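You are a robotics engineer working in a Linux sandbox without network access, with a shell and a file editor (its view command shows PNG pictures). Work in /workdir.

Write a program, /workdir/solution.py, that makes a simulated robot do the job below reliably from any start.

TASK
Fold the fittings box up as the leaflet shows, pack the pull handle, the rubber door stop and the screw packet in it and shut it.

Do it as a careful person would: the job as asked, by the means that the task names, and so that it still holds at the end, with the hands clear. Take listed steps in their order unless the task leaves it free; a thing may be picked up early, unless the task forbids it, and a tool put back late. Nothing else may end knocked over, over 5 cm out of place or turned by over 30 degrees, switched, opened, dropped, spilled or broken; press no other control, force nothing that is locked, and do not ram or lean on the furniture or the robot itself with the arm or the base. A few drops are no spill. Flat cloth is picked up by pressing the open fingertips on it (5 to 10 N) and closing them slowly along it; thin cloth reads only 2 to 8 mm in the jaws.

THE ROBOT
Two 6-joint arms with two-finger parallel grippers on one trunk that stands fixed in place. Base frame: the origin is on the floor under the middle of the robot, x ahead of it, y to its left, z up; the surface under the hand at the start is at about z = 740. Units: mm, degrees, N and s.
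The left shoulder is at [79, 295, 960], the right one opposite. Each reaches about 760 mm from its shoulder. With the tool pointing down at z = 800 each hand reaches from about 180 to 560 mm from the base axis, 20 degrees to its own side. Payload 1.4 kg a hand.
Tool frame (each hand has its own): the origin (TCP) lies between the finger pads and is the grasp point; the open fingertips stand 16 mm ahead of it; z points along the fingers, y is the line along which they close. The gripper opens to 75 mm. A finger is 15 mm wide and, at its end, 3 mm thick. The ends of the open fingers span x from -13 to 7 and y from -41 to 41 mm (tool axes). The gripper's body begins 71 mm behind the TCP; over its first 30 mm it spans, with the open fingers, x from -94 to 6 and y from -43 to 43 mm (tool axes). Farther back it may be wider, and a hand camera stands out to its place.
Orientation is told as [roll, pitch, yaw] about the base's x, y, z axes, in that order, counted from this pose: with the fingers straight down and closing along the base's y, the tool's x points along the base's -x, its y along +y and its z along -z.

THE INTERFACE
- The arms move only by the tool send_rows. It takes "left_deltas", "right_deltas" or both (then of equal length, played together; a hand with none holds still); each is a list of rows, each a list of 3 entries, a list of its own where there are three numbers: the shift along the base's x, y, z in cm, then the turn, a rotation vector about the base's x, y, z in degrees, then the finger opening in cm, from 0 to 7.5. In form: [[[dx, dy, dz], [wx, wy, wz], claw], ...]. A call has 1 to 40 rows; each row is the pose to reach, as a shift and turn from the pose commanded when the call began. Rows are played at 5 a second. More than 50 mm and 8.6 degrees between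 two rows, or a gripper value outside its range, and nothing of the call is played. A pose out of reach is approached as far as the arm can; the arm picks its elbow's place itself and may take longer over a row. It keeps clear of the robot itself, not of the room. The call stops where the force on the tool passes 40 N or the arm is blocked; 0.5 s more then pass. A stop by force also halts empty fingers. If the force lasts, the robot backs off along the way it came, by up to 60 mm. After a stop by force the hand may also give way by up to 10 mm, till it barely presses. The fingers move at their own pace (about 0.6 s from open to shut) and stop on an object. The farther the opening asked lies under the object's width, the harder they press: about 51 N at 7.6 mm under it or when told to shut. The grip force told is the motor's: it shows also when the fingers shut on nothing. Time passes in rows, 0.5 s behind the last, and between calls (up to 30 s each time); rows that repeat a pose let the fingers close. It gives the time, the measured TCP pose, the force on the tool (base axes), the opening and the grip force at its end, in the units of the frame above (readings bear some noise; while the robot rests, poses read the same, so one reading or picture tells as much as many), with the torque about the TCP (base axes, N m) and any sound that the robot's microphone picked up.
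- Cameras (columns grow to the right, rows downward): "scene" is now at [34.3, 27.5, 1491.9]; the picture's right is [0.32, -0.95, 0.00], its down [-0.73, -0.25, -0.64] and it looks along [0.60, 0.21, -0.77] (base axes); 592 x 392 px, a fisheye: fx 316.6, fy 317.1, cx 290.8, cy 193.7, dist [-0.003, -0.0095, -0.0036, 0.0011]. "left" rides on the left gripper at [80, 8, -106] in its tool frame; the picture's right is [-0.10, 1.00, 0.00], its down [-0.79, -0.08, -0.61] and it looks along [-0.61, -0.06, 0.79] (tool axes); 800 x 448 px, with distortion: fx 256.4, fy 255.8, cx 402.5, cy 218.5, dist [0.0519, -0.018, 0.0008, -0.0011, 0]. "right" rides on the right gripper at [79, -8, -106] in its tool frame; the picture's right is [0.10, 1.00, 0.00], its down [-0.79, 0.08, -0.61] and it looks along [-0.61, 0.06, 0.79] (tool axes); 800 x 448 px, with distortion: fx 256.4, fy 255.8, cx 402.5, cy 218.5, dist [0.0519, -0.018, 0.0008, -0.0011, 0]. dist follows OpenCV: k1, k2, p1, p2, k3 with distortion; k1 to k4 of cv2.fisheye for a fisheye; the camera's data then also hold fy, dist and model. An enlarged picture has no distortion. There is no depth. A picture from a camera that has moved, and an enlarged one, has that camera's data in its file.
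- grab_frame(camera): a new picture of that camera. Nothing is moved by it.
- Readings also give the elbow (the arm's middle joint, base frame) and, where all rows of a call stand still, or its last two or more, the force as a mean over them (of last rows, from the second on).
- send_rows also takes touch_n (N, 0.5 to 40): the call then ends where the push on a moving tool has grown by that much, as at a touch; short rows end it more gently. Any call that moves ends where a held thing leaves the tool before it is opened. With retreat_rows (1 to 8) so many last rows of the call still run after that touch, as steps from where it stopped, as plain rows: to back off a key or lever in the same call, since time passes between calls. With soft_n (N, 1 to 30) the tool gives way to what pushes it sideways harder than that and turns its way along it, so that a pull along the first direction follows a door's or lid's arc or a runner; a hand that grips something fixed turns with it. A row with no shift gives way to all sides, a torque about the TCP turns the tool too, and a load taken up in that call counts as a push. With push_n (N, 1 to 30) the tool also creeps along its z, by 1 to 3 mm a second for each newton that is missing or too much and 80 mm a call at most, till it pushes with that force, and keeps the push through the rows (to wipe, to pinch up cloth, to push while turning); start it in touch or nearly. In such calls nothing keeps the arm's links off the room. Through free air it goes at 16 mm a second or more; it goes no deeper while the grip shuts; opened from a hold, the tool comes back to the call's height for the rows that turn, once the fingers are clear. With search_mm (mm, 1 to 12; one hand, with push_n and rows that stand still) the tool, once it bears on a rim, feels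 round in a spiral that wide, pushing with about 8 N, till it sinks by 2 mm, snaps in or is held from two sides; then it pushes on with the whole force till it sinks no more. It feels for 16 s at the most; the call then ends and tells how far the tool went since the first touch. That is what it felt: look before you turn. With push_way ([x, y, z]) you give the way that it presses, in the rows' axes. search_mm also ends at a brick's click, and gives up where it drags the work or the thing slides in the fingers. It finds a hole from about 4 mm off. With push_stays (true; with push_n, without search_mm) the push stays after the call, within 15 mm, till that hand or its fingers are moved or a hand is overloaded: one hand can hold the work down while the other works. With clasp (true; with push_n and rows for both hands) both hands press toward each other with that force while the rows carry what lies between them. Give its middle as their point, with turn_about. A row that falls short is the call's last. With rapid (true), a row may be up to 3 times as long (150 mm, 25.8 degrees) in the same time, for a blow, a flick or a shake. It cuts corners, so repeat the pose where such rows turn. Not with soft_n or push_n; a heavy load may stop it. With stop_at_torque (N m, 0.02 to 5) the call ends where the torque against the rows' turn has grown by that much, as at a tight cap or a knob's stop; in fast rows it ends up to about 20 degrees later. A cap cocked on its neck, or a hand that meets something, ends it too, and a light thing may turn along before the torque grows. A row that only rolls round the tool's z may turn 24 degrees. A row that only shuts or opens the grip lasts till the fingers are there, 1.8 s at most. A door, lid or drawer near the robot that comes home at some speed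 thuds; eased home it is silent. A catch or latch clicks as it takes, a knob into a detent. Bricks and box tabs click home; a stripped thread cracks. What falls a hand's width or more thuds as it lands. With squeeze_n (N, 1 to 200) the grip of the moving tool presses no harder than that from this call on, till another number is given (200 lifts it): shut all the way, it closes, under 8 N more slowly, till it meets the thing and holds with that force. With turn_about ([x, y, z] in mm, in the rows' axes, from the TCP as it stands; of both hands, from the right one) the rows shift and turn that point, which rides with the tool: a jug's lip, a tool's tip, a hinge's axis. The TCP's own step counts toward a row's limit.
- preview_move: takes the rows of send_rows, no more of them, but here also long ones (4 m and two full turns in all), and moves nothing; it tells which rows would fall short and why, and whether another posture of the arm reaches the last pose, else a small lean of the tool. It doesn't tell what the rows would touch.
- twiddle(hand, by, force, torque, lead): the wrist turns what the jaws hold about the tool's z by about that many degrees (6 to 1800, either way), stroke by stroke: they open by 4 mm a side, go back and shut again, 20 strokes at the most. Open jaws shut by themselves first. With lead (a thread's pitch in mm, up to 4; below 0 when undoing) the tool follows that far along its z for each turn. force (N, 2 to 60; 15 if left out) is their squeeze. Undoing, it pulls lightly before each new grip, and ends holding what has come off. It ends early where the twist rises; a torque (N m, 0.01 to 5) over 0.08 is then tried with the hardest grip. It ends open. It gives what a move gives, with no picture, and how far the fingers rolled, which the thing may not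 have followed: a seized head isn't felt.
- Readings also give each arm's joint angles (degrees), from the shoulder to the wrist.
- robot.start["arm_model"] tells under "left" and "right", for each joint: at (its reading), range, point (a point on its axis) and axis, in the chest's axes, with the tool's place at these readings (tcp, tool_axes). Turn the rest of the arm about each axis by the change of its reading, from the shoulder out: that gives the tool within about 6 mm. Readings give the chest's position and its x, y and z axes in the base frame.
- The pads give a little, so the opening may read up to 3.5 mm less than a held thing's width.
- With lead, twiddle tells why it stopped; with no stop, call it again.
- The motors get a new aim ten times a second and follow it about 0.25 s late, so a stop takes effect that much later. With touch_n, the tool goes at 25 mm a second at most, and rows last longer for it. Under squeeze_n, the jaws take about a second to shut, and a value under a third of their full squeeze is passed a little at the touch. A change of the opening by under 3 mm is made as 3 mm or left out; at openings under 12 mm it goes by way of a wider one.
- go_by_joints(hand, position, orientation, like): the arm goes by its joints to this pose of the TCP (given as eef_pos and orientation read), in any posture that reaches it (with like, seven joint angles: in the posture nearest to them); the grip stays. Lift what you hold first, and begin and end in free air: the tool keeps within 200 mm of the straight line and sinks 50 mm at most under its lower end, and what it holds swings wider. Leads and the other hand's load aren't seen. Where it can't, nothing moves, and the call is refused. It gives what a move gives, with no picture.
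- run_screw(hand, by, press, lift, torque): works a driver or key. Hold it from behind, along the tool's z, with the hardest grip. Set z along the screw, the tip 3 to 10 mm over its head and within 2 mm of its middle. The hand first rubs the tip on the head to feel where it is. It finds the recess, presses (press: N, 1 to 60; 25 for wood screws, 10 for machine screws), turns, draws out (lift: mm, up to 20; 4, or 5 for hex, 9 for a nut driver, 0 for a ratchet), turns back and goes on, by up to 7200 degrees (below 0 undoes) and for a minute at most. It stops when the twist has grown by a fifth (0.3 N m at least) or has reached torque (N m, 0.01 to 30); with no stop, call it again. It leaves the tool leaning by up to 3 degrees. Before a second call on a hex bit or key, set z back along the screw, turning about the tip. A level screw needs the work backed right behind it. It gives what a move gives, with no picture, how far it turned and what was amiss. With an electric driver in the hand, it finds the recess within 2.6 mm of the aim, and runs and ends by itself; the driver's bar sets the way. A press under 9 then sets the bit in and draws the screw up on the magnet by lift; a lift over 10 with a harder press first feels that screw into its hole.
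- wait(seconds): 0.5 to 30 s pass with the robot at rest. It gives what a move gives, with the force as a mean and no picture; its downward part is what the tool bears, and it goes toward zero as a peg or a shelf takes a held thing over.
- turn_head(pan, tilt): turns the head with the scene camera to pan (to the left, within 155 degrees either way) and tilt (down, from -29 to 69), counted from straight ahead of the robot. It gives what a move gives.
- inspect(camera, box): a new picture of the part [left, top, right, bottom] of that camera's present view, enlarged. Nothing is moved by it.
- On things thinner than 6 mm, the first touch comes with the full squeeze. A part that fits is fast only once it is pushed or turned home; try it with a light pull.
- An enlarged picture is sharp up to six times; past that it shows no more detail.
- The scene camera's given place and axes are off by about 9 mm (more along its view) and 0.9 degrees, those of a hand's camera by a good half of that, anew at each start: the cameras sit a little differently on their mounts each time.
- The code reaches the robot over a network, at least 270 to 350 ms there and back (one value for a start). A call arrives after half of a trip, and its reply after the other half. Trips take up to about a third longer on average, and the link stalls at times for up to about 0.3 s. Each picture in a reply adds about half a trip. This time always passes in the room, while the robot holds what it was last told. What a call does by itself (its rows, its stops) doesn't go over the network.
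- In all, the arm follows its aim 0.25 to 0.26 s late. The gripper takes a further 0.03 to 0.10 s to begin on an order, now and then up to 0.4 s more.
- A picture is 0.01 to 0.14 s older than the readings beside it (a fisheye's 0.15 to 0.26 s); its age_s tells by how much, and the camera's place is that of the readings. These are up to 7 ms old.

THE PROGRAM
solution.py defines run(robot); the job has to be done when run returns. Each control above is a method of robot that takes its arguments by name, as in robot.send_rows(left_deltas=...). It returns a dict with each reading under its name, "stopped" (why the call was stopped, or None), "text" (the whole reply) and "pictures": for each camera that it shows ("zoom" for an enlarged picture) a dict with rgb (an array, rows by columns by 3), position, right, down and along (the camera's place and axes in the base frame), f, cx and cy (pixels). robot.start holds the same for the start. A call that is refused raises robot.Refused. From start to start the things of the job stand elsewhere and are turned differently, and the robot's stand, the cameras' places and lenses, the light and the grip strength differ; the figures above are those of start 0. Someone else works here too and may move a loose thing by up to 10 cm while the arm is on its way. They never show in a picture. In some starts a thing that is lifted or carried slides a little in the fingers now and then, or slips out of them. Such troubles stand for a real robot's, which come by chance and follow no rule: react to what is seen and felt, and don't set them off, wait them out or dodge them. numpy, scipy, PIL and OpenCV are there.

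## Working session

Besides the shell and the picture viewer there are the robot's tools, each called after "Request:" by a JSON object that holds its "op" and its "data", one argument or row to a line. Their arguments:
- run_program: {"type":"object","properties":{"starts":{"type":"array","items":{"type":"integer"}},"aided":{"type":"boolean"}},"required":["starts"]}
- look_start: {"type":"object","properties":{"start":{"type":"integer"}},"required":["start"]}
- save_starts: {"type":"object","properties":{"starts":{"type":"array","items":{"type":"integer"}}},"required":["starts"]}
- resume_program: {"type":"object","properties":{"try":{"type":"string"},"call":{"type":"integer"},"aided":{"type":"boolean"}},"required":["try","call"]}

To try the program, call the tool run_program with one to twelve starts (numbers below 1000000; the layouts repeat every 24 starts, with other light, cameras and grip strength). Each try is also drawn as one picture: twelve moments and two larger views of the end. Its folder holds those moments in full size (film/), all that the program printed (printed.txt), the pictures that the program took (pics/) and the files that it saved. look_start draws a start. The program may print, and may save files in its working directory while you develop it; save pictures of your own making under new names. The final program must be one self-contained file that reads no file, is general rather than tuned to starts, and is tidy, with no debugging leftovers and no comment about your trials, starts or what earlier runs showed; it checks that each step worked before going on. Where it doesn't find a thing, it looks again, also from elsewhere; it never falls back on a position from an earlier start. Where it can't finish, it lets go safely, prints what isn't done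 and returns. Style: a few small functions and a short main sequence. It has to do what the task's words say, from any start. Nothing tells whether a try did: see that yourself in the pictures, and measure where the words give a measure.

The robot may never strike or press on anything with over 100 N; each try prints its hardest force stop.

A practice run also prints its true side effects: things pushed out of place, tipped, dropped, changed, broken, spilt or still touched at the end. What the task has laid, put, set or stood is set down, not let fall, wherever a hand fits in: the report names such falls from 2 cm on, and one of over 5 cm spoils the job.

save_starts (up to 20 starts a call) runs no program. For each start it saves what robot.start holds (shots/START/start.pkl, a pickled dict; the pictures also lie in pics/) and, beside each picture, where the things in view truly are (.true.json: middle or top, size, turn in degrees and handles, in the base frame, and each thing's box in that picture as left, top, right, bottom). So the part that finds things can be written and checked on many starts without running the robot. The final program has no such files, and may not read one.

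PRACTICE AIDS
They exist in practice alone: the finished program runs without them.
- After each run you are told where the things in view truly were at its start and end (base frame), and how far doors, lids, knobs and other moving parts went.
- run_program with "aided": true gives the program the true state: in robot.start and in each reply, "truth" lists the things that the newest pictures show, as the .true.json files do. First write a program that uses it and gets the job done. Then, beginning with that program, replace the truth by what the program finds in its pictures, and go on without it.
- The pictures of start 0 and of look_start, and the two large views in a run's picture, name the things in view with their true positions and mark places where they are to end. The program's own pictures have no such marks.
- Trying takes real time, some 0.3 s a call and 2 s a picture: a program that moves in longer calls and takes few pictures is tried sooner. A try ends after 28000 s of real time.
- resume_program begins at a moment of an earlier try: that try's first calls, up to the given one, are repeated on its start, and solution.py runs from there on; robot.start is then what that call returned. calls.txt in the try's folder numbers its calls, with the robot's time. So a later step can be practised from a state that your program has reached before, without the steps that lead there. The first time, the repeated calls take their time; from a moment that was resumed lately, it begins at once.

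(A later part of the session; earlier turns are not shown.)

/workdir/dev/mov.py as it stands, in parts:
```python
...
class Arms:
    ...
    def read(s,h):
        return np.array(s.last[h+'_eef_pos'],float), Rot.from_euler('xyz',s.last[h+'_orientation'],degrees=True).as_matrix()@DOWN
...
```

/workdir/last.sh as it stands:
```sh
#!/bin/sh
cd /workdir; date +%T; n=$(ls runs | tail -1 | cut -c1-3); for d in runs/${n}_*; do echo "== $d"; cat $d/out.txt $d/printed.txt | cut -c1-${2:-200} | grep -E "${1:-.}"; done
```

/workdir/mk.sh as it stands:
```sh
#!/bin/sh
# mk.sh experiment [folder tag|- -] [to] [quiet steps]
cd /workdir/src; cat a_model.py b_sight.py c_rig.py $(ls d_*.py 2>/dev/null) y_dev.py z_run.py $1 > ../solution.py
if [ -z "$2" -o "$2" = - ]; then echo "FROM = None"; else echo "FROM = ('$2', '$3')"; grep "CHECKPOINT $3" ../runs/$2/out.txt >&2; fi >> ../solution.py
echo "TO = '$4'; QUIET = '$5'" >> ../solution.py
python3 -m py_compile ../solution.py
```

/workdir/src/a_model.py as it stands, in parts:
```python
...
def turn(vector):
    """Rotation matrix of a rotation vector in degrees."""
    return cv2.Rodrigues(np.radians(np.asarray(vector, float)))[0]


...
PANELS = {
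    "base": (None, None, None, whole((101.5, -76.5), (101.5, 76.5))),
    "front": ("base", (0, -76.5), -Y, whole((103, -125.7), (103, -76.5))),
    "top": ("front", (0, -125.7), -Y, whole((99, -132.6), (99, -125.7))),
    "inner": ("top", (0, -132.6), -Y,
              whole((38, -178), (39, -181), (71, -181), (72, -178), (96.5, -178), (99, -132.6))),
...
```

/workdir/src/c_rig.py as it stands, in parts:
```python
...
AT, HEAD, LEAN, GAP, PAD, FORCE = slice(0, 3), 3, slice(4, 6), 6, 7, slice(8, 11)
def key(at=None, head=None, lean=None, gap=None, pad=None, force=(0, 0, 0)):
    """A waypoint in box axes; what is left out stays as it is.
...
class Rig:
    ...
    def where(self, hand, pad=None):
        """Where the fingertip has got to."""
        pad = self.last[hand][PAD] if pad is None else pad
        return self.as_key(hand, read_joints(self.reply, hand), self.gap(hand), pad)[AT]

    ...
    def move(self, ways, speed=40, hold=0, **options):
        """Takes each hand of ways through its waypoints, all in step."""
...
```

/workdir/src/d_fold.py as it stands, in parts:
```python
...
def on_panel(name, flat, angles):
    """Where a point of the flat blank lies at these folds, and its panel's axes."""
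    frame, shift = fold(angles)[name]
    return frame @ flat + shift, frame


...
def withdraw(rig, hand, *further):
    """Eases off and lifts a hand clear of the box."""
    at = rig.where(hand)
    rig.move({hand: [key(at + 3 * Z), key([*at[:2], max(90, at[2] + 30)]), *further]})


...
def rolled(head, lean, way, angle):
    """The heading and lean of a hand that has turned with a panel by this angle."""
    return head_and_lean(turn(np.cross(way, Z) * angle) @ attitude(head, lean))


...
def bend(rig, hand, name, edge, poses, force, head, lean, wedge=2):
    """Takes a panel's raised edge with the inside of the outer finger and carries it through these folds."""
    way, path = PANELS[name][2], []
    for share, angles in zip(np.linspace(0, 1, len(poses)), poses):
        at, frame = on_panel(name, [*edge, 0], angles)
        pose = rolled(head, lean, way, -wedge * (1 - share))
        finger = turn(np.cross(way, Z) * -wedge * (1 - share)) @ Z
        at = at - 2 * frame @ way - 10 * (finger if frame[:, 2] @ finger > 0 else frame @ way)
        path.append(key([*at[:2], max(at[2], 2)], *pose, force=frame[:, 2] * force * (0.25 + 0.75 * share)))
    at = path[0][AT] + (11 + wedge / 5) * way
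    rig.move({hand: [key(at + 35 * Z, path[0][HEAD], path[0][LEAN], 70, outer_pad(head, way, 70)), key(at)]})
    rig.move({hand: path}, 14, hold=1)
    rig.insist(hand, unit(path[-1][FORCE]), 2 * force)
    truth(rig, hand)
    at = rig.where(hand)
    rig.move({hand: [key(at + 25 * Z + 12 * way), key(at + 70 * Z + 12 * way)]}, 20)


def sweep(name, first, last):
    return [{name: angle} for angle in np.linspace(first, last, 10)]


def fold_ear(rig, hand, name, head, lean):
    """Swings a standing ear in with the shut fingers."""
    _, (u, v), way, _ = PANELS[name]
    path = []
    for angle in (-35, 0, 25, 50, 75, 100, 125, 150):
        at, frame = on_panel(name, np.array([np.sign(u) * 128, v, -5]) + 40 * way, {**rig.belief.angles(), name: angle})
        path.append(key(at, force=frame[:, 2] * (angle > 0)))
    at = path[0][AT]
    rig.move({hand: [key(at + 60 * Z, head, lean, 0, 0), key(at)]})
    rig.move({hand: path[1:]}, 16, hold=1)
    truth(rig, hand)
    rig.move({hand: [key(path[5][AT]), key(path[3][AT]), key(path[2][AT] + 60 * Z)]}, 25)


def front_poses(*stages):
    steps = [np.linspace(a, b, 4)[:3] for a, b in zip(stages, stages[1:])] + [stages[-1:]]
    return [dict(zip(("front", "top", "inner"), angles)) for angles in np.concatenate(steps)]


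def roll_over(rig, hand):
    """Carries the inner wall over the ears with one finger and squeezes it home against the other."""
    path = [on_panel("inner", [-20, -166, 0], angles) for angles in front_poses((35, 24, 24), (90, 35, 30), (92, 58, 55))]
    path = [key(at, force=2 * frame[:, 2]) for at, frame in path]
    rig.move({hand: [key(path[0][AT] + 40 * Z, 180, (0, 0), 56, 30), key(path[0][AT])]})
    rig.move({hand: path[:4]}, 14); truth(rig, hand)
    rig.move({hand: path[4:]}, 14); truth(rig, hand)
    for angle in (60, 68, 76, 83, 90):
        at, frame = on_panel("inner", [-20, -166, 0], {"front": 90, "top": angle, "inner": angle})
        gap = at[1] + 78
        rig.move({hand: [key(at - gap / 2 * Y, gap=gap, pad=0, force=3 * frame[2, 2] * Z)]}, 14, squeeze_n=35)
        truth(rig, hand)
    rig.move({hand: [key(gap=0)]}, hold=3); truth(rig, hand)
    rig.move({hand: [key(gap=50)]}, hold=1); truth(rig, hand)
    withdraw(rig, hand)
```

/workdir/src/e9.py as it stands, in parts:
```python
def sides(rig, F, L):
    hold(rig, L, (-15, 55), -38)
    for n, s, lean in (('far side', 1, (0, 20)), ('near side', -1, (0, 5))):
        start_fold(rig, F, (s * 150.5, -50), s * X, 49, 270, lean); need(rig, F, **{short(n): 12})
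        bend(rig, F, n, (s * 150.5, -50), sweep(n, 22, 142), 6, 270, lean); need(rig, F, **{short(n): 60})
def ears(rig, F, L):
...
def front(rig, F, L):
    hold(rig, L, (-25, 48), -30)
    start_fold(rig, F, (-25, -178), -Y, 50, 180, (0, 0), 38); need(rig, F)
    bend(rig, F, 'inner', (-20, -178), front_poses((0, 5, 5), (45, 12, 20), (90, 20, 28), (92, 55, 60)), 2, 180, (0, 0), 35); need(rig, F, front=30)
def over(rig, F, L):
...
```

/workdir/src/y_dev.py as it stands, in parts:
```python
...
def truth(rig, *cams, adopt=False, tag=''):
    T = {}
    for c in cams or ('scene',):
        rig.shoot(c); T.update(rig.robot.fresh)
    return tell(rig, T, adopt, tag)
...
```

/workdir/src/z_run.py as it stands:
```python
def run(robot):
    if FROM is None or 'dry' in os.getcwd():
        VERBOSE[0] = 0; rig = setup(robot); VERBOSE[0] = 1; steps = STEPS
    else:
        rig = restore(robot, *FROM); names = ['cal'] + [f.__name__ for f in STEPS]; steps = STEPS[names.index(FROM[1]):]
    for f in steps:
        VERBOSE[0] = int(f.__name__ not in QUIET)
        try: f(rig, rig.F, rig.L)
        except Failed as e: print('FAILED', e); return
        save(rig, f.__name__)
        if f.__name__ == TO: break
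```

Request:
{"op": "resume_program", "data": {
  "try": "027_start18",
  "call": 83,
  "aided": true
}}

```text
start 18: the program ran to its end; ended at 252 s after 36 calls; force stops 0; side effects: fit box is still touched; picture: runs/028_start18/film.png
truly, at the start (base frame, mm): fittings box middle [418.0, 125.0, 741.0], turned 176.0 degrees; pull handle middle [531.0, 391.0, 750.0], turned -100.0 degrees; fittings box inside top [417.0, 123.0, 743.0], turned 176.0 degrees; rubber door stop middle [724.0, 457.0, 750.0], turned -167.0 degrees; screw packet middle [626.0, -102.0, 750.0], turned 10.0 degrees; fittings box right lid wing middle [288.0, -67.0, 741.0], turned to 0.0 degrees (shut 90.0, open 0.0); fittings box right back ear middle [285.0, 33.0, 741.0], turned to 0.0 degrees (shut 90.0, open 0.0); fittings box lid middle [404.0, -72.0, 741.0], turned to 0.0 degrees (shut 90.0, open 0.0); fittings box back wall middle [410.0, 24.0, 741.0], turned to -0.0 degrees (shut 90.0, open 0.0); fittings box right side middle [292.0, 133.0, 741.0], turned to 0.0 degrees (shut 90.0, open 0.0); fittings box lid flap middle [397.0, -163.0, 741.0], turned to 0.0 degrees (shut 90.0, open 0.0); hanger screw middle [420.0, 553.0, 762.0], turned 0.0 degrees; hanger screw middle [420.0, 578.0, 762.0], turned 0.0 degrees; hanger screw middle [420.0, 603.0, 762.0], turned 0.0 degrees; screw block middle [420.0, 590.0, 750.0], turned -90.0 degrees; hanger screw middle [420.0, 628.0, 762.0], turned 0.0 degrees
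truly, at the end (base frame, mm): fittings box middle [383.0, 96.0, 741.0], turned 179.0 degrees; pull handle middle [531.0, 391.0, 750.0], turned -100.0 degrees; fittings box inside top [383.0, 95.0, 743.0], turned 179.0 degrees; rubber door stop middle [724.0, 457.0, 750.0], turned -167.0 degrees; screw packet middle [626.0, -102.0, 750.0], turned 10.0 degrees; fittings box back wall middle [381.0, -5.0, 741.0], turned to 0.0 degrees (shut 90.0, open 0.0); fittings box inner wall middle [386.0, 218.0, 798.0], turned to 13.7 degrees (shut 90.0, open 0.0); fittings box right back ear middle [298.0, 19.0, 773.0], turned to 77.2 degrees (shut 90.0, open 0.0); fittings box wall top middle [386.0, 216.0, 771.0], turned to 41.4 degrees (shut 90.0, open 0.0); fittings box front wall middle [385.0, 194.0, 754.0], turned to 31.7 degrees (shut 90.0, open 0.0); fittings box right front ear middle [304.0, 178.0, 773.0], turned to 76.7 degrees (shut 90.0, open 0.0); fittings box right side middle [275.0, 99.0, 765.0], turned to 73.6 degrees (shut 90.0, open 0.0); fittings box left back ear middle [462.0, 17.0, 772.0], turned to 80.4 degrees (shut 90.0, open 0.0); fittings box left front ear middle [464.0, 172.0, 772.0], turned to 81.1 degrees (shut 90.0, open 0.0); fittings box lid middle [378.0, -101.0, 741.0], turned to -0.0 degrees (shut 90.0, open 0.0); fittings box left side middle [490.0, 94.0, 765.0], turned to 76.5 degrees (shut 90.0, open 0.0)
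truly, parts that move: fittings box right lid wing turns from 90 (shut) to 0 (open) degrees: 0 at the start, 0 to 0 on the way, 0 at the end; fittings box right back ear turns from 90 (shut) to 0 (open) degrees: 0 at the start, -6.3 to 145 on the way, 77.2 at the end; fittings box lid turns from 90 (shut) to 0 (open) degrees: 0 at the start, 0 to 0 on the way, -0 at the end; fittings box back wall turns from 90 (shut) to 0 (open) degrees: -0 at the start, -0 to -0 on the way, 0 at the end; fittings box right side turns from 90 (shut) to 0 (open) degrees: 0 at the start, 0 to 137.9 on the way, 73.6 at the end; fittings box lid flap turns from 90 (shut) to 0 (open) degrees: 0 at the start, 0 to 0 on the way, 0 at the end; fittings box inner wall turns from 90 (shut) to 0 (open) degrees: -0 at the start, -0 to 28.3 on the way, 13.7 at the end; fittings box wall top turns from 90 (shut) to 0 (open) degrees: -0 at the start, -0 to 71.1 on the way, 41.4 at the end
```

```bash
cd /workdir; ./last.sh
```

```text
10:44:07
== runs/028_start18
84 r at=-25 48 13 o=180 0 -30 d=-3 -1 0 f=0 0 0 F=0 -1 -2 g=0
85 r at=-25 48 3 o=180 0 -30 d=-8 3 -5 f=0 0 -22 F=1 0 -25 g=0
86 l at=-25 -121 13 o=180 0 2 d=-1 1 -1 f=0 0 0 F=-1 0 -2 g=65
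87 l at=-25 -121 3 o=180 0 2 d=-4 2 -6 f=0 4 -23 F=1 1 -24 g=58
88 l at=-25 -125 3 o=180 0 -38 d=-5 -1 -2 f=0 1 -15 F=3 4 -16 g=48
   T 89 -2 gap 58.0 48.3 [383.  96.  -1.] tilt 0 top=23 inner=21 fs=70 ffe=73 fbe=80 ns=63 nfe=77 nbe=77
90 l at=-25 -121 48 o=180 0 0 d=1 0 -1 f=0 0 0 F=-4 -1 1 g=65
   T 91  [383.  96.  -1.] tilt 0 top=5 inner=5 fs=70 ffe=71 fbe=80 ns=63 nfe=77 nbe=77
92 l at=-20 -188 2 o=180 0 35 d=1 1 0 f=0 0 0 F=0 0 -2 g=70
93 l at=-20 -39 41 o=180 0 0 d=-1 5 22 f=0 -1 -2 F=3 1 -13 g=70
94 l at=-20 -39 41 o=180 0 0 d=-2 6 20 f=0 -2 -4 F=0 -5 -18 g=70
   T 95  [383.  96.  -1.] tilt 0 front=98 top=42 inner=28 fs=73 ffe=127 fbe=80 ns=73 nfe=127 nbe=77
96 l at=-22 -45 131 o=180 0 0 d=4 -5 2 f=0 0 0 F=0 1 2 g=70
   T 97  [383.  96.  -1.] tilt 0 front=54 top=20 inner=12 fs=73 ffe=81 fbe=80 ns=72 nfe=77 nbe=77
CHECKPOINT front 97
98 l at=-20 -126 69 o=180 0 0 d=-4 0 0 f=0 0 0 F=0 -1 -2 g=55
99 l at=-20 -43 72 o=180 0 0 d=0 -1 0 f=0 1 -2 F=4 5 -3 g=55
   T 100  [383.  96.  -1.] tilt 0 front=96 top=33 inner=18 fs=72 ffe=112 fbe=80 ns=72 nfe=110 nbe=77
101 l at=-20 -38 41 o=180 0 0 d=-1 -1 19 f=0 -1 -2 F=0 0 -15 g=55
   T 102  [383.  96.  -1.] tilt 0 front=97 top=42 inner=26 fs=75 ffe=120 fbe=80 ns=75 nfe=120 nbe=77
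103 l at=-20 -59 39 o=180 0 0 d=0 0 19 f=0 0 -3 F=4 6 -16 g=37
   T 104  [383.  96.  -1.] tilt 0 front=96 top=46 inner=28 fs=76 ffe=122 fbe=80 ns=76 nfe=122 nbe=77
105 l at=-20 -62 30 o=180 0 1 d=-2 6 26 f=0 0 -2 F=-1 2 -21 g=32
   T 106  [383.  96.  -1.] tilt 0 front=96 top=47 inner=28 fs=77 ffe=123 fbe=80 ns=77 nfe=123 nbe=77
107 l at=-20 -65 24 o=180 0 1 d=-1 11 31 f=0 0 -1 F=0 0 -20 g=25
   T 108  [383.  96.  -1.] tilt 0 front=96 top=49 inner=28 fs=78 ffe=124 fbe=80 ns=78 nfe=124 nbe=77
109 l at=-20 -69 19 o=180 0 1 d=-1 17 34 f=0 0 -1 F=-1 -1 -22 g=18
   T 110  [383.  96.  -1.] tilt 0 front=95 top=51 inner=27 fs=79 ffe=124 fbe=80 ns=79 nfe=124 nbe=77
111 l at=-20 -73 17 o=180 -1 1 d=-1 20 36 f=0 0 0 F=-1 -1 -24 g=11
   T 112  [383.  96.  -1.] tilt 0 front=95 top=56 inner=23 fs=79 ffe=125 fbe=80 ns=79 nfe=125 nbe=77
113 l at=-20 -72 17 o=180 -1 2 d=-1 16 35 f=0 0 0 F=0 -2 -23 g=0
   T 114  [383.  96.  -1.] tilt 0 front=95 top=58 inner=21 fs=80 ffe=126 fbe=80 ns=80 nfe=126 nbe=77
115 l at=-20 -73 17 o=180 -1 1 d=0 -25 4 f=0 0 0 F=-1 4 -6 g=50
   T 116  [383.  96.  -1.] tilt 0 front=9 top=71 inner=19 fs=76 ffe=81 fbe=80 ns=74 nfe=77 nbe=77
117 l at=-20 -98 90 o=180 -1 1 d=3 -5 0 f=0 0 0 F=-1 0 2 g=50
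   T 119  [383.  96.  -1.] tilt 0 front=32 top=41 inner=14 fs=76 ffe=81 fbe=80 ns=74 nfe=77 nbe=77
CHECKPOINT over 119
```

```bash
cd /workdir; python3 - <<'E'
s=open('src/d_fold.py').read()
s=s.replace('''    at = rig.where(hand)
    rig.move({hand: [key(at + 25 * Z + 12 * way), key(at + 70 * Z + 12 * way)]}, 20)
''','''    back = [key(waypoint[AT] + 2 * Z) for waypoint in path[-2:len(path) * 2 // 5 - 1:-1]]
    rig.move({hand: back + [key(back[-1][AT] + 10 * way), key(back[-1][AT] + 10 * way + 55 * Z)]}, 14)
''')
s=s.replace('''    for angle in (-35, 0, 25, 50, 75, 100, 125, 150):
        at, frame = on_panel(name, np.array([np.sign(u) * 128, v, -5]) + 40 * way, {**rig.belief.angles(), name: angle})
        path.append(key(at, force=frame[:, 2] * (angle > 0)))
''','''    for angle, side in zip((-35, 0, 25, 50, 75, 100, 120, 140), (76, 78, 80, 82, 84, 88, 92, 95)):
        at, _ = on_panel(name, np.array([np.sign(u) * 128, v, -5]) + 40 * way, {parent: side, name: angle})
        path.append(key([*at[:2], 27]))
''').replace("    _, (u, v), way, _ = PANELS[name]\n    path = []","    parent, (u, v), way, _ = PANELS[name]\n    path = []")
a=s.index('def roll_over')
s=s[:a]+'''def roll_over(rig, hand):
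    """Carries the inner wall over the ears with one finger and squeezes it home against the other."""
    path = [on_panel("inner", [-15, -166, 0], angles) for angles in front_poses((28, 30, 30), (55, 44, 44), (63, 58, 58), (70, 66, 66))]
    path = [key(at, force=number / 3 * frame[:, 2]) for number, (at, frame) in enumerate(path)]
    rig.move({hand: [key(path[0][AT] + 40 * Z, 180, (0, 0), 56, 30), key(path[0][AT])]})
    for i in (0, 4, 7):
        rig.move({hand: path[i:i + 4 - (i > 0)]}, 14); truth(rig, hand)
    for front, angle in ((70, 66), (79, 74), (86, 82), (90, 90)):
        angles = {"front": front, "top": angle, "inner": angle}
        at, frame = on_panel("inner", [-15, -166, 0], angles)
        gap = at[1] - on_panel("top", [0, -125.7, 0], angles)[0][1]
        rig.move({hand: [key(at - gap / 2 * Y, gap=gap, pad=0, force=-3 * Z)]}, 14, squeeze_n=35)
        truth(rig, hand)
    rig.move({hand: [key(gap=0, force=-6 * Z)]}, hold=3); truth(rig, hand)
    rig.move({hand: [key(gap=50)]}, hold=1); truth(rig, hand)
    withdraw(rig, hand)
'''
open('src/d_fold.py','w').write(s)
s=open('src/e9.py').read()
s=s.replace("sweep(n, 22, 142), 6","sweep(n, 22, 148), 7")
s=s.replace("front_poses((0, 5, 5), (45, 12, 20), (90, 20, 28), (92, 55, 60)), 2,","front_poses((0, 5, 5), (15, 25, 25), (27, 45, 45), (52, 62, 62)), 3,")
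open('src/e9.py','w').write(s)
s=open('src/d_fold.py').read()
s=s.replace('''        pose = rolled(head, lean, way, -wedge * (1 - share))
        finger = turn(np.cross(way, Z) * -wedge * (1 - share)) @ Z
''','''        tilt = -wedge * max(0, 1 - 2.5 * share)
        pose, finger = rolled(head, lean, way, tilt), turn(np.cross(way, Z) * tilt) @ Z
''')
open('src/d_fold.py','w').write(s)
E
./mk.sh e9.py 018_start18 cal x "sides ears"
```

```text
CHECKPOINT cal 26
```

Request:
{"op": "resume_program", "data": {
  "try": "018_start18",
  "call": 26,
  "aided": true
}}

```text
start 18: the program ran to its end; ended at 149 s after 40 calls; force stops 0; side effects: fit box is still touched; picture: runs/029_start18/film.png
truly, at the start (base frame, mm): fittings box middle [418.0, 125.0, 741.0], turned 176.0 degrees; pull handle middle [531.0, 391.0, 750.0], turned -100.0 degrees; fittings box inside top [417.0, 123.0, 743.0], turned 176.0 degrees; rubber door stop middle [724.0, 457.0, 750.0], turned -167.0 degrees; screw packet middle [626.0, -102.0, 750.0], turned 10.0 degrees; fittings box right lid wing middle [288.0, -67.0, 741.0], turned to 0.0 degrees (shut 90.0, open 0.0); fittings box right back ear middle [285.0, 33.0, 741.0], turned to 0.0 degrees (shut 90.0, open 0.0); fittings box lid middle [404.0, -72.0, 741.0], turned to 0.0 degrees (shut 90.0, open 0.0); fittings box back wall middle [410.0, 24.0, 741.0], turned to -0.0 degrees (shut 90.0, open 0.0); fittings box right side middle [292.0, 133.0, 741.0], turned to 0.0 degrees (shut 90.0, open 0.0); fittings box lid flap middle [397.0, -163.0, 741.0], turned to 0.0 degrees (shut 90.0, open 0.0); hanger screw middle [420.0, 553.0, 762.0], turned 0.0 degrees; hanger screw middle [420.0, 578.0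, 762.0], turned 0.0 degrees; hanger screw middle [420.0, 603.0, 762.0], turned 0.0 degrees; screw block middle [420.0, 590.0, 750.0], turned -90.0 degrees; hanger screw middle [420.0, 628.0, 762.0], turned 0.0 degrees
truly, at the end (base frame, mm): fittings box middle [384.0, 97.0, 741.0], turned 179.0 degrees; pull handle middle [531.0, 391.0, 750.0], turned -100.0 degrees; fittings box inside top [383.0, 95.0, 743.0], turned 179.0 degrees; rubber door stop middle [724.0, 457.0, 750.0], turned -167.0 degrees; screw packet middle [626.0, -102.0, 750.0], turned 10.0 degrees; fittings box back wall middle [382.0, -4.0, 742.0], turned to 0.0 degrees (shut 90.0, open 0.0); fittings box left front ear middle [490.0, 197.0, 766.0], turned to 4.9 degrees (shut 90.0, open 0.0); fittings box right back ear middle [272.0, -2.0, 765.0], turned to -0.5 degrees (shut 90.0, open 0.0); fittings box right side middle [274.0, 99.0, 765.0], turned to 71.6 degrees (shut 90.0, open 0.0); fittings box lid middle [380.0, -100.0, 742.0], turned to -0.0 degrees (shut 90.0, open 0.0); fittings box left side middle [490.0, 95.0, 766.0], turned to 77.5 degrees (shut 90.0, open 0.0); fittings box front wall middle [385.0, 198.0, 741.0], turned to -0.0 degrees (shut 90.0, open 0.0); fittings box wall top middle [386.0, 226.0, 742.0], turned to 0.3 degrees (shut 90.0, open 0.0); fittings box inner wall middle [386.0, 253.0, 742.0], turned to 1.3 degrees (shut 90.0, open 0.0); fittings box right lid wing middle [264.0, -101.0, 742.0], turned to 0.0 degrees (shut 90.0, open 0.0); fittings box right front ear middle [301.0, 184.0, 773.0], turned to 65.2 degrees (shut 90.0, open 0.0)
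truly, parts that move: fittings box right lid wing turns from 90 (shut) to 0 (open) degrees: 0 at the start, 0 to 0 on the way, 0 at the end; fittings box right back ear turns from 90 (shut) to 0 (open) degrees: 0 at the start, -11.4 to 0 on the way, -0.5 at the end; fittings box lid turns from 90 (shut) to 0 (open) degrees: 0 at the start, 0 to 0 on the way, -0 at the end; fittings box back wall turns from 90 (shut) to 0 (open) degrees: -0 at the start, -0 to 0.6 on the way, 0 at the end; fittings box right side turns from 90 (shut) to 0 (open) degrees: 0 at the start, 0 to 140.3 on the way, 71.6 at the end; fittings box lid flap turns from 90 (shut) to 0 (open) degrees: 0 at the start, 0 to 0 on the way, 0 at the end; fittings box inner wall turns from 90 (shut) to 0 (open) degrees: -0 at the start, -0 to 1.3 on the way, 1.3 at the end; fittings box wall top turns from 90 (shut) to 0 (open) degrees: -0 at the start, -0 to 1.2 on the way, 0.3 at the end
```

```bash
cd /workdir; ./last.sh
```

```text
10:48:15
== runs/029_start18
   T 32 -2 gap 48.3 39.9 [383.  96.  -1.] tilt 0 fs=50
   T 34  [383.  96.  -1.] tilt 0 fs=23
   T 38  [383.  96.  -1.] tilt 0 fs=140 ffe=-10 fbe=-10
   T 40  [383.  96.  -1.] tilt 0 fs=78
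   T 44 -2 gap 55.0 15.5 [383.  96.  -1.] tilt 0 fs=78 ns=6
   T 49 -1 gap 53.5 43.9 [383.  96.  -1.] tilt 0 fs=78 ns=53
   T 51  [383.  97.  -1.] tilt 0 fs=78 ns=25
   T 54  [384.  97.  -1.] tilt 0 fs=78 ns=140 nfe=-11 nbe=-11
   T 56  [384.  97.  -1.] tilt 0 fs=78 ns=75
CHECKPOINT sides 56
   T 59  [384.  97.  -1.] tilt 0 fs=77 ns=72 nfe=124
   T 61  [384.  97.  -1.] tilt 0 fs=77 ns=72 nfe=65
   T 64  [384.  97.  -1.] tilt 1 front=-2 top=1 inner=1 fs=108 ffe=11 ns=72 nfe=65
   T 66  [384.  97.  -1.] tilt 0 inner=1 fs=78 ffe=5 ns=72 nfe=65
FAILED far front ear
```

```bash
cd /workdir; python3 - <<'E'
s=open('src/d_fold.py').read()
s=s.replace("zip((-35, 0, 25, 50, 75, 100, 120, 140), (76, 78, 80, 82, 84, 88, 92, 95))","zip((-35, 0, 25, 50, 75, 100, 125, 150), (75, 75, 75, 75, 77, 81, 86, 90))")
s=s.replace("path.append(key([*at[:2], 27]))","path.append(key(at, force=-0.7 * way * (angle > 0)))")
open('src/d_fold.py','w').write(s)
E
./mk.sh e9.py 029_start18 sides x "sides ears"
```

```text
CHECKPOINT sides 56
```

Request:
{"op": "resume_program", "data": {
  "try": "029_start18",
  "call": 56,
  "aided": true
}}

```text
start 18: the program ran to its end; ended at 228 s after 40 calls; force stops 0; side effects: fit box is still touched; picture: runs/030_start18/film.png
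truly, at the start (base frame, mm): fittings box middle [418.0, 125.0, 741.0], turned 176.0 degrees; pull handle middle [531.0, 391.0, 750.0], turned -100.0 degrees; fittings box inside top [417.0, 123.0, 743.0], turned 176.0 degrees; rubber door stop middle [724.0, 457.0, 750.0], turned -167.0 degrees; screw packet middle [626.0, -102.0, 750.0], turned 10.0 degrees; fittings box right lid wing middle [288.0, -67.0, 741.0], turned to 0.0 degrees (shut 90.0, open 0.0); fittings box right back ear middle [285.0, 33.0, 741.0], turned to 0.0 degrees (shut 90.0, open 0.0); fittings box lid middle [404.0, -72.0, 741.0], turned to 0.0 degrees (shut 90.0, open 0.0); fittings box back wall middle [410.0, 24.0, 741.0], turned to -0.0 degrees (shut 90.0, open 0.0); fittings box right side middle [292.0, 133.0, 741.0], turned to 0.0 degrees (shut 90.0, open 0.0); fittings box lid flap middle [397.0, -163.0, 741.0], turned to 0.0 degrees (shut 90.0, open 0.0); hanger screw middle [420.0, 553.0, 762.0], turned 0.0 degrees; hanger screw middle [420.0, 578.0, 762.0], turned 0.0 degrees; hanger screw middle [420.0, 603.0, 762.0], turned 0.0 degrees; screw block middle [420.0, 590.0, 750.0], turned -90.0 degrees; hanger screw middle [420.0, 628.0, 762.0], turned 0.0 degrees
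truly, at the end (base frame, mm): fittings box middle [384.0, 97.0, 741.0], turned 179.0 degrees; pull handle middle [531.0, 391.0, 750.0], turned -100.0 degrees; fittings box inside top [384.0, 95.0, 743.0], turned 179.0 degrees; rubber door stop middle [724.0, 457.0, 750.0], turned -167.0 degrees; screw packet middle [626.0, -102.0, 750.0], turned 10.0 degrees; fittings box back wall middle [382.0, -5.0, 741.0], turned to 0.0 degrees (shut 90.0, open 0.0); fittings box right back ear middle [298.0, 16.0, 773.0], turned to 71.3 degrees (shut 90.0, open 0.0); fittings box inner wall middle [386.0, 234.0, 777.0], turned to 7.6 degrees (shut 90.0, open 0.0); fittings box right side middle [274.0, 99.0, 765.0], turned to 71.7 degrees (shut 90.0, open 0.0); fittings box left back ear middle [464.0, 15.0, 772.0], turned to 75.0 degrees (shut 90.0, open 0.0); fittings box wall top middle [386.0, 223.0, 752.0], turned to 51.5 degrees (shut 90.0, open 0.0); fittings box right front ear middle [302.0, 181.0, 773.0], turned to 71.1 degrees (shut 90.0, open 0.0); fittings box front wall middle [386.0, 198.0, 745.0], turned to 8.6 degrees (shut 90.0, open 0.0); fittings box left front ear middle [466.0, 175.0, 773.0], turned to 76.2 degrees (shut 90.0, open 0.0); fittings box lid middle [380.0, -101.0, 741.0], turned to -0.0 degrees (shut 90.0, open 0.0); fittings box left side middle [492.0, 95.0, 765.0], turned to 74.8 degrees (shut 90.0, open 0.0)
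truly, parts that move: fittings box right lid wing turns from 90 (shut) to 0 (open) degrees: 0 at the start, 0 to 0 on the way, 0 at the end; fittings box right back ear turns from 90 (shut) to 0 (open) degrees: 0 at the start, -11.4 to 134.2 on the way, 71.3 at the end; fittings box lid turns from 90 (shut) to 0 (open) degrees: 0 at the start, 0 to 0 on the way, -0 at the end; fittings box back wall turns from 90 (shut) to 0 (open) degrees: -0 at the start, -0 to -0 on the way, 0 at the end; fittings box right side turns from 90 (shut) to 0 (open) degrees: 0 at the start, 0 to 140.3 on the way, 71.7 at the end; fittings box lid flap turns from 90 (shut) to 0 (open) degrees: 0 at the start, 0 to 0 on the way, 0 at the end; fittings box inner wall turns from 90 (shut) to 0 (open) degrees: -0 at the start, -0 to 18.9 on the way, 7.6 at the end; fittings box wall top turns from 90 (shut) to 0 (open) degrees: -0 at the start, -0 to 98.2 on the way, 51.5 at the end
```

```bash
cd /workdir; ./last.sh
```

```text
11:00:42
== runs/030_start18
   T 59  [384.  97.  -1.] tilt 0 fs=77 ns=71 nfe=135
   T 61  [384.  97.  -1.] tilt 0 fs=77 ns=70 nfe=71
   T 64  [384.  97.  -1.] tilt 0 fs=76 ffe=142 ns=70 nfe=71
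   T 66  [384.  97.  -1.] tilt 0 fs=74 ffe=76 ns=70 nfe=71
   T 73  [384.  97.  -1.] tilt 0 fs=74 ffe=74 ns=70 nfe=71 nbe=134
   T 75  [384.  97.  -1.] tilt 0 fs=74 ffe=74 ns=70 nfe=71 nbe=71
   T 78  [384.  97.  -1.] tilt 0 fs=78 ffe=73 fbe=140 ns=70 nfe=71 nbe=71
   T 80  [384.  97.  -1.] tilt 0 fs=74 ffe=73 fbe=75 ns=70 nfe=71 nbe=71
   T 83  [384.  97.  -1.] tilt 0 fs=74 ffe=73 fbe=75 nfe=71
CHECKPOINT ears 83
84 r at=-25 48 13 o=180 0 -30 d=-3 -2 0 f=0 0 0 F=-1 0 -1 g=0
85 r at=-25 48 3 o=180 0 -30 d=-9 4 -6 f=0 0 -22 F=1 -1 -26 g=0
86 l at=-25 -121 13 o=180 0 2 d=-1 1 -1 f=0 0 0 F=-1 2 -1 g=65
87 l at=-25 -121 3 o=180 0 2 d=-4 1 -6 f=0 4 -23 F=1 0 -24 g=58
88 l at=-25 -125 3 o=180 0 -38 d=-5 0 -2 f=0 1 -15 F=2 3 -17 g=48
   T 89 -2 gap 57.5 48.5 [384.  97.  -1.] tilt 0 top=24 inner=19 fs=74 ffe=73 fbe=75 ns=70 nfe=71
90 l at=-25 -121 48 o=180 0 0 d=0 0 -1 f=0 0 0 F=-3 -2 1 g=66
   T 91  [384.  97.  -1.] tilt 0 top=6 inner=4 fs=74 ffe=70 fbe=75 ns=70 nfe=71 nbe=71
92 l at=-20 -188 2 o=180 0 35 d=1 0 0 f=0 0 0 F=-1 -1 -2 g=70
93 l at=-20 -71 50 o=180 0 0 d=2 -19 0 f=0 0 -3 F=3 6 -5 g=70
   T 94  [384.  97.  -1.] tilt 0 front=22 top=98 inner=18 fs=75 ffe=79 fbe=75 ns=72 nfe=81 nbe=71
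95 l at=-20 -145 113 o=180 0 0 d=2 -3 1 f=0 0 0 F=0 0 2 g=70
   T 96  [384.  97.  -1.] tilt 0 front=9 top=52 inner=8 fs=75 ffe=76 fbe=75 ns=72 nfe=71 nbe=71
FAILED front
```

```bash
cd /workdir && ls && wc -l src/*.py && cat mk.sh last.sh && cat src/a_model.py
```

```text
__pycache__
coll.py
dev
dry.py
fr.py
last.sh
lay.py
m.png
m0.png
m1.png
mk.sh
mont.py
mv.py
off.py
pics
runs
shots
solution.py
src
start0
summ.py
t1.py
  169 src/a_model.py
  185 src/b_sight.py
  168 src/c_rig.py
  106 src/d_fold.py
   20 src/e10.py
   22 src/e11.py
   20 src/e12.py
   36 src/e6.py
   18 src/e7.py
   19 src/e8.py
   22 src/e9.py
  122 src/y_dev.py
   11 src/z_run.py
  918 total
#!/bin/sh
# mk.sh experiment [folder tag|- -] [to] [quiet steps]
cd /workdir/src; cat a_model.py b_sight.py c_rig.py $(ls d_*.py 2>/dev/null) y_dev.py z_run.py $1 > ../solution.py
if [ -z "$2" -o "$2" = - ]; then echo "FROM = None"; else echo "FROM = ('$2', '$3')"; grep "CHECKPOINT $3" ../runs/$2/out.txt >&2; fi >> ../solution.py
echo "TO = '$4'; QUIET = '$5'" >> ../solution.py
python3 -m py_compile ../solution.py
#!/bin/sh
cd /workdir; date +%T; n=$(ls runs | tail -1 | cut -c1-3); for d in runs/${n}_*; do echo "== $d"; cat $d/out.txt $d/printed.txt | cut -c1-${2:-200} | grep -E "${1:-.}"; done
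import cv2
import numpy as np
from scipy.ndimage import map_coordinates
from scipy.spatial.transform import Rotation

TABLE = 740.0
X, Y, Z = np.eye(3)


class Failed(Exception):
    """A step could not be done."""


def turn(vector):
    """Rotation matrix of a rotation vector in degrees."""
    return cv2.Rodrigues(np.radians(np.asarray(vector, float)))[0]


def turn_of(matrix):
    return Rotation.from_matrix(matrix).as_rotvec(degrees=True)


def unit(vectors):
    return vectors / (np.linalg.norm(vectors, axis=-1, keepdims=True) + 1e-9)


# ---------------------------------------------------------------- the arms

SIDE = {"left": 1, "right": -1}
DOWN = np.diag([-1.0, 1.0, -1.0])
TIP = np.array([3.0, 0.0, 16.0])
LINKS = np.array([[21, 0, 0], [0, 0, 264], [-60, 0, 245], [0.9, 0, 73.6], [0, 0, 0], [44, 0, 166.6]])
AXES = np.array([Z, Y, Y, Y, X, Z])
MASS = np.array([0, 1.47, 0.98, 0.47, 0.2, 0.8])
STIFFNESS = np.array([80, 80, 80, 10, 10, 10.0])
FRICTION = np.array([0.45, 0.48, 0.45, 1.17, 1.1, 1.0])


def shoulder(hand):
    return np.array([60, 300 * SIDE[hand], 960.0])


def chain(hand, q):
    """The joints' places (the TCP last), their axes, and the tool's axes."""
    frame, points, axes = np.eye(3), [shoulder(hand)], []
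    for angle, axis, link in zip(q, AXES, LINKS):
        frame = frame @ turn(axis * angle)
        axes.append(frame @ axis)
        points.append(points[-1] + frame @ link)
    return np.array(points), np.array(axes), frame


def tool_pose(hand, q):
    points, _, frame = chain(hand, q)
    return points[-1], frame


def joint_angles(hand, tcp, frame):
    wrist = tcp - frame @ LINKS[5] - shoulder(hand)
    swing = np.degrees(np.arctan2(wrist[1], wrist[0]))
    back = turn(-swing * Z)
    pitch, yaw, roll = Rotation.from_matrix(back @ frame).as_euler("YXZ", degrees=True)
    pitch %= 360
    x, _, z = back @ wrist - LINKS[0] - turn(pitch * Y) @ LINKS[3]
    upper, fore, span = LINKS[1, 2], np.linalg.norm(LINKS[2]), np.hypot(x, z)
    bend = np.arccos(np.clip((span**2 - upper**2 - fore**2) / (2 * upper * fore), -1, 1))
    lift = np.degrees(np.arctan2(x, z) - np.arctan2(fore * np.sin(bend), upper + fore * np.cos(bend)))
    elbow = np.degrees(bend + np.arctan2(-LINKS[2, 0], LINKS[2, 2]))
    return np.array([swing, lift, elbow, pitch - lift - elbow, yaw, roll])


def levers(hand, q, point):
    """Metres that a point on the tool goes per radian of each joint."""
    points, axes, _ = chain(hand, q)
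    return np.cross(axes, point - points[:-1]) / 1000


def weight_torques(hand, q):
    points, axes, _ = chain(hand, q)
    middles = (points[:-1] + points[1:]) / 2
    moments = [MASS[i:] @ (middles[i:] - points[i]) for i in range(6)]
    return (np.cross(moments, -0.00981 * Z) * axes).sum(1)


def read_joints(reply, hand):
    frame = Rotation.from_euler("xyz", reply[hand + "_orientation"], degrees=True).as_matrix() @ DOWN
    return joint_angles(hand, np.array(reply[hand + "_eef_pos"]), frame)


# ---------------------------------------------------------------- the blank
# Box axes: u across the blank, away from the robot; v along it, toward the lid; z up from the table.

CARD = 3.0


def whole(*half):
    return list(half) + [(-u, v) for u, v in half[::-1]]


# name: (parent, a point on its crease, the way from the crease into the panel, outline)
PANELS = {
    "base": (None, None, None, whole((101.5, -76.5), (101.5, 76.5))),
    "front": ("base", (0, -76.5), -Y, whole((103, -125.7), (103, -76.5))),
    "top": ("front", (0, -125.7), -Y, whole((99, -132.6), (99, -125.7))),
    "inner": ("top", (0, -132.6), -Y,
              whole((38, -178), (39, -181), (71, -181), (72, -178), (96.5, -178), (99, -132.6))),
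    "back": ("base", (0, 76.5), Y, whole((103, 76.5), (103, 125.6))),
    "lid": ("back", (0, 125.6), Y, whole((97.5, 125.6), (97.5, 268.5))),
    "flap": ("lid", (0, 268.5), Y, whole((92, 268.5), (81, 310))),
}
for _name, _s in (("far", 1), ("near", -1)):
    for _part, _parent, (_u, _v), _way, _outline in (
        (" side", "base", (101.5, 0), _s * X, [(101.5, -73.3), (150.5, -73.3), (150.5, 73.3), (101.5, 73.3)]),
        (" front ear", _name + " side", (126, -73.3), -Y,
         [(104, -73.3), (104, -131), (138, -131), (147.5, -113), (147.5, -73.3)]),
        (" back ear", _name + " side", (126, 73.3), Y,
         [(104, 73.3), (149, 73.3), (149, 111), (139, 131), (104, 131)]),
        (" wing", "lid", (96.9, 212), _s * X,
         [(96.9, 133), (105, 134), (117, 143), (129, 159), (138, 178), (138, 247.5), (96.9, 262.5)]),
    ):
        PANELS[_name + _part] = (_parent, (_s * _u, _v), _way, [(_s * u, v) for u, v in _outline[::_s]])
CREASES = list(PANELS)[1:]


def fold(angles):
    """For each panel, the turn and shift that take it from the flat blank to the folded box."""
    placed = {"base": (np.eye(3), np.zeros(3))}
    for name in CREASES:
        parent, crease, way, _ = PANELS[name]
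        frame, shift = placed[parent]
        pivot = np.array([*crease, CARD / 2])
        bent = frame @ turn(np.cross(way, Z) * angles.get(name, 0))
        placed[name] = (bent, shift + (frame - bent) @ pivot)
    return placed


def rim_points(spacing=6):
    """Points along the panels' outlines: the panel's number, the point, and the way out of the panel."""
    rim = []
    for number, (*_, outline) in enumerate(PANELS.values()):
        corners = np.c_[outline, np.full(len(outline), CARD / 2)]
        for a, b in zip(corners, np.roll(corners, -1, 0)):
            count = int(np.linalg.norm(b - a) / spacing)
            rim += [(number, a + (b - a) * (k + 0.5) / count, unit(np.cross(b - a, Z))) for k in range(count)]
    return [np.array(column) for column in zip(*rim)]


RIM_PANEL, RIM_POINT, RIM_OUT = rim_points()


def within(outline, points):
    a = np.array(outline, float)[:, None] - points[:, :2]
    b = np.roll(a, -1, 0)
    crossed = (a[..., 1] > 0) != (b[..., 1] > 0)
    ahead = (a[..., 0] * b[..., 1] > a[..., 1] * b[..., 0]) == (b[..., 1] > 0)
    return (crossed & ahead).sum(0) % 2 == 1


def panel_seen(placed, eye, points):
    """The number of the panel that the eye sees toward each point, or -1."""
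    nearest, seen = np.full(len(points), np.inf), np.full(len(points), -1)
    for number, (name, (frame, shift)) in enumerate(placed.items()):
        start, rays = (eye - shift) @ frame, (points - eye) @ frame
        depth = (CARD / 2 - start[2]) / (rays[:, 2] + 1e-9)
        hit = (depth > 0) & (depth < nearest) & within(PANELS[name][3], start + rays * depth[:, None])
        nearest[hit], seen[hit] = depth[hit], number
    return seen
```

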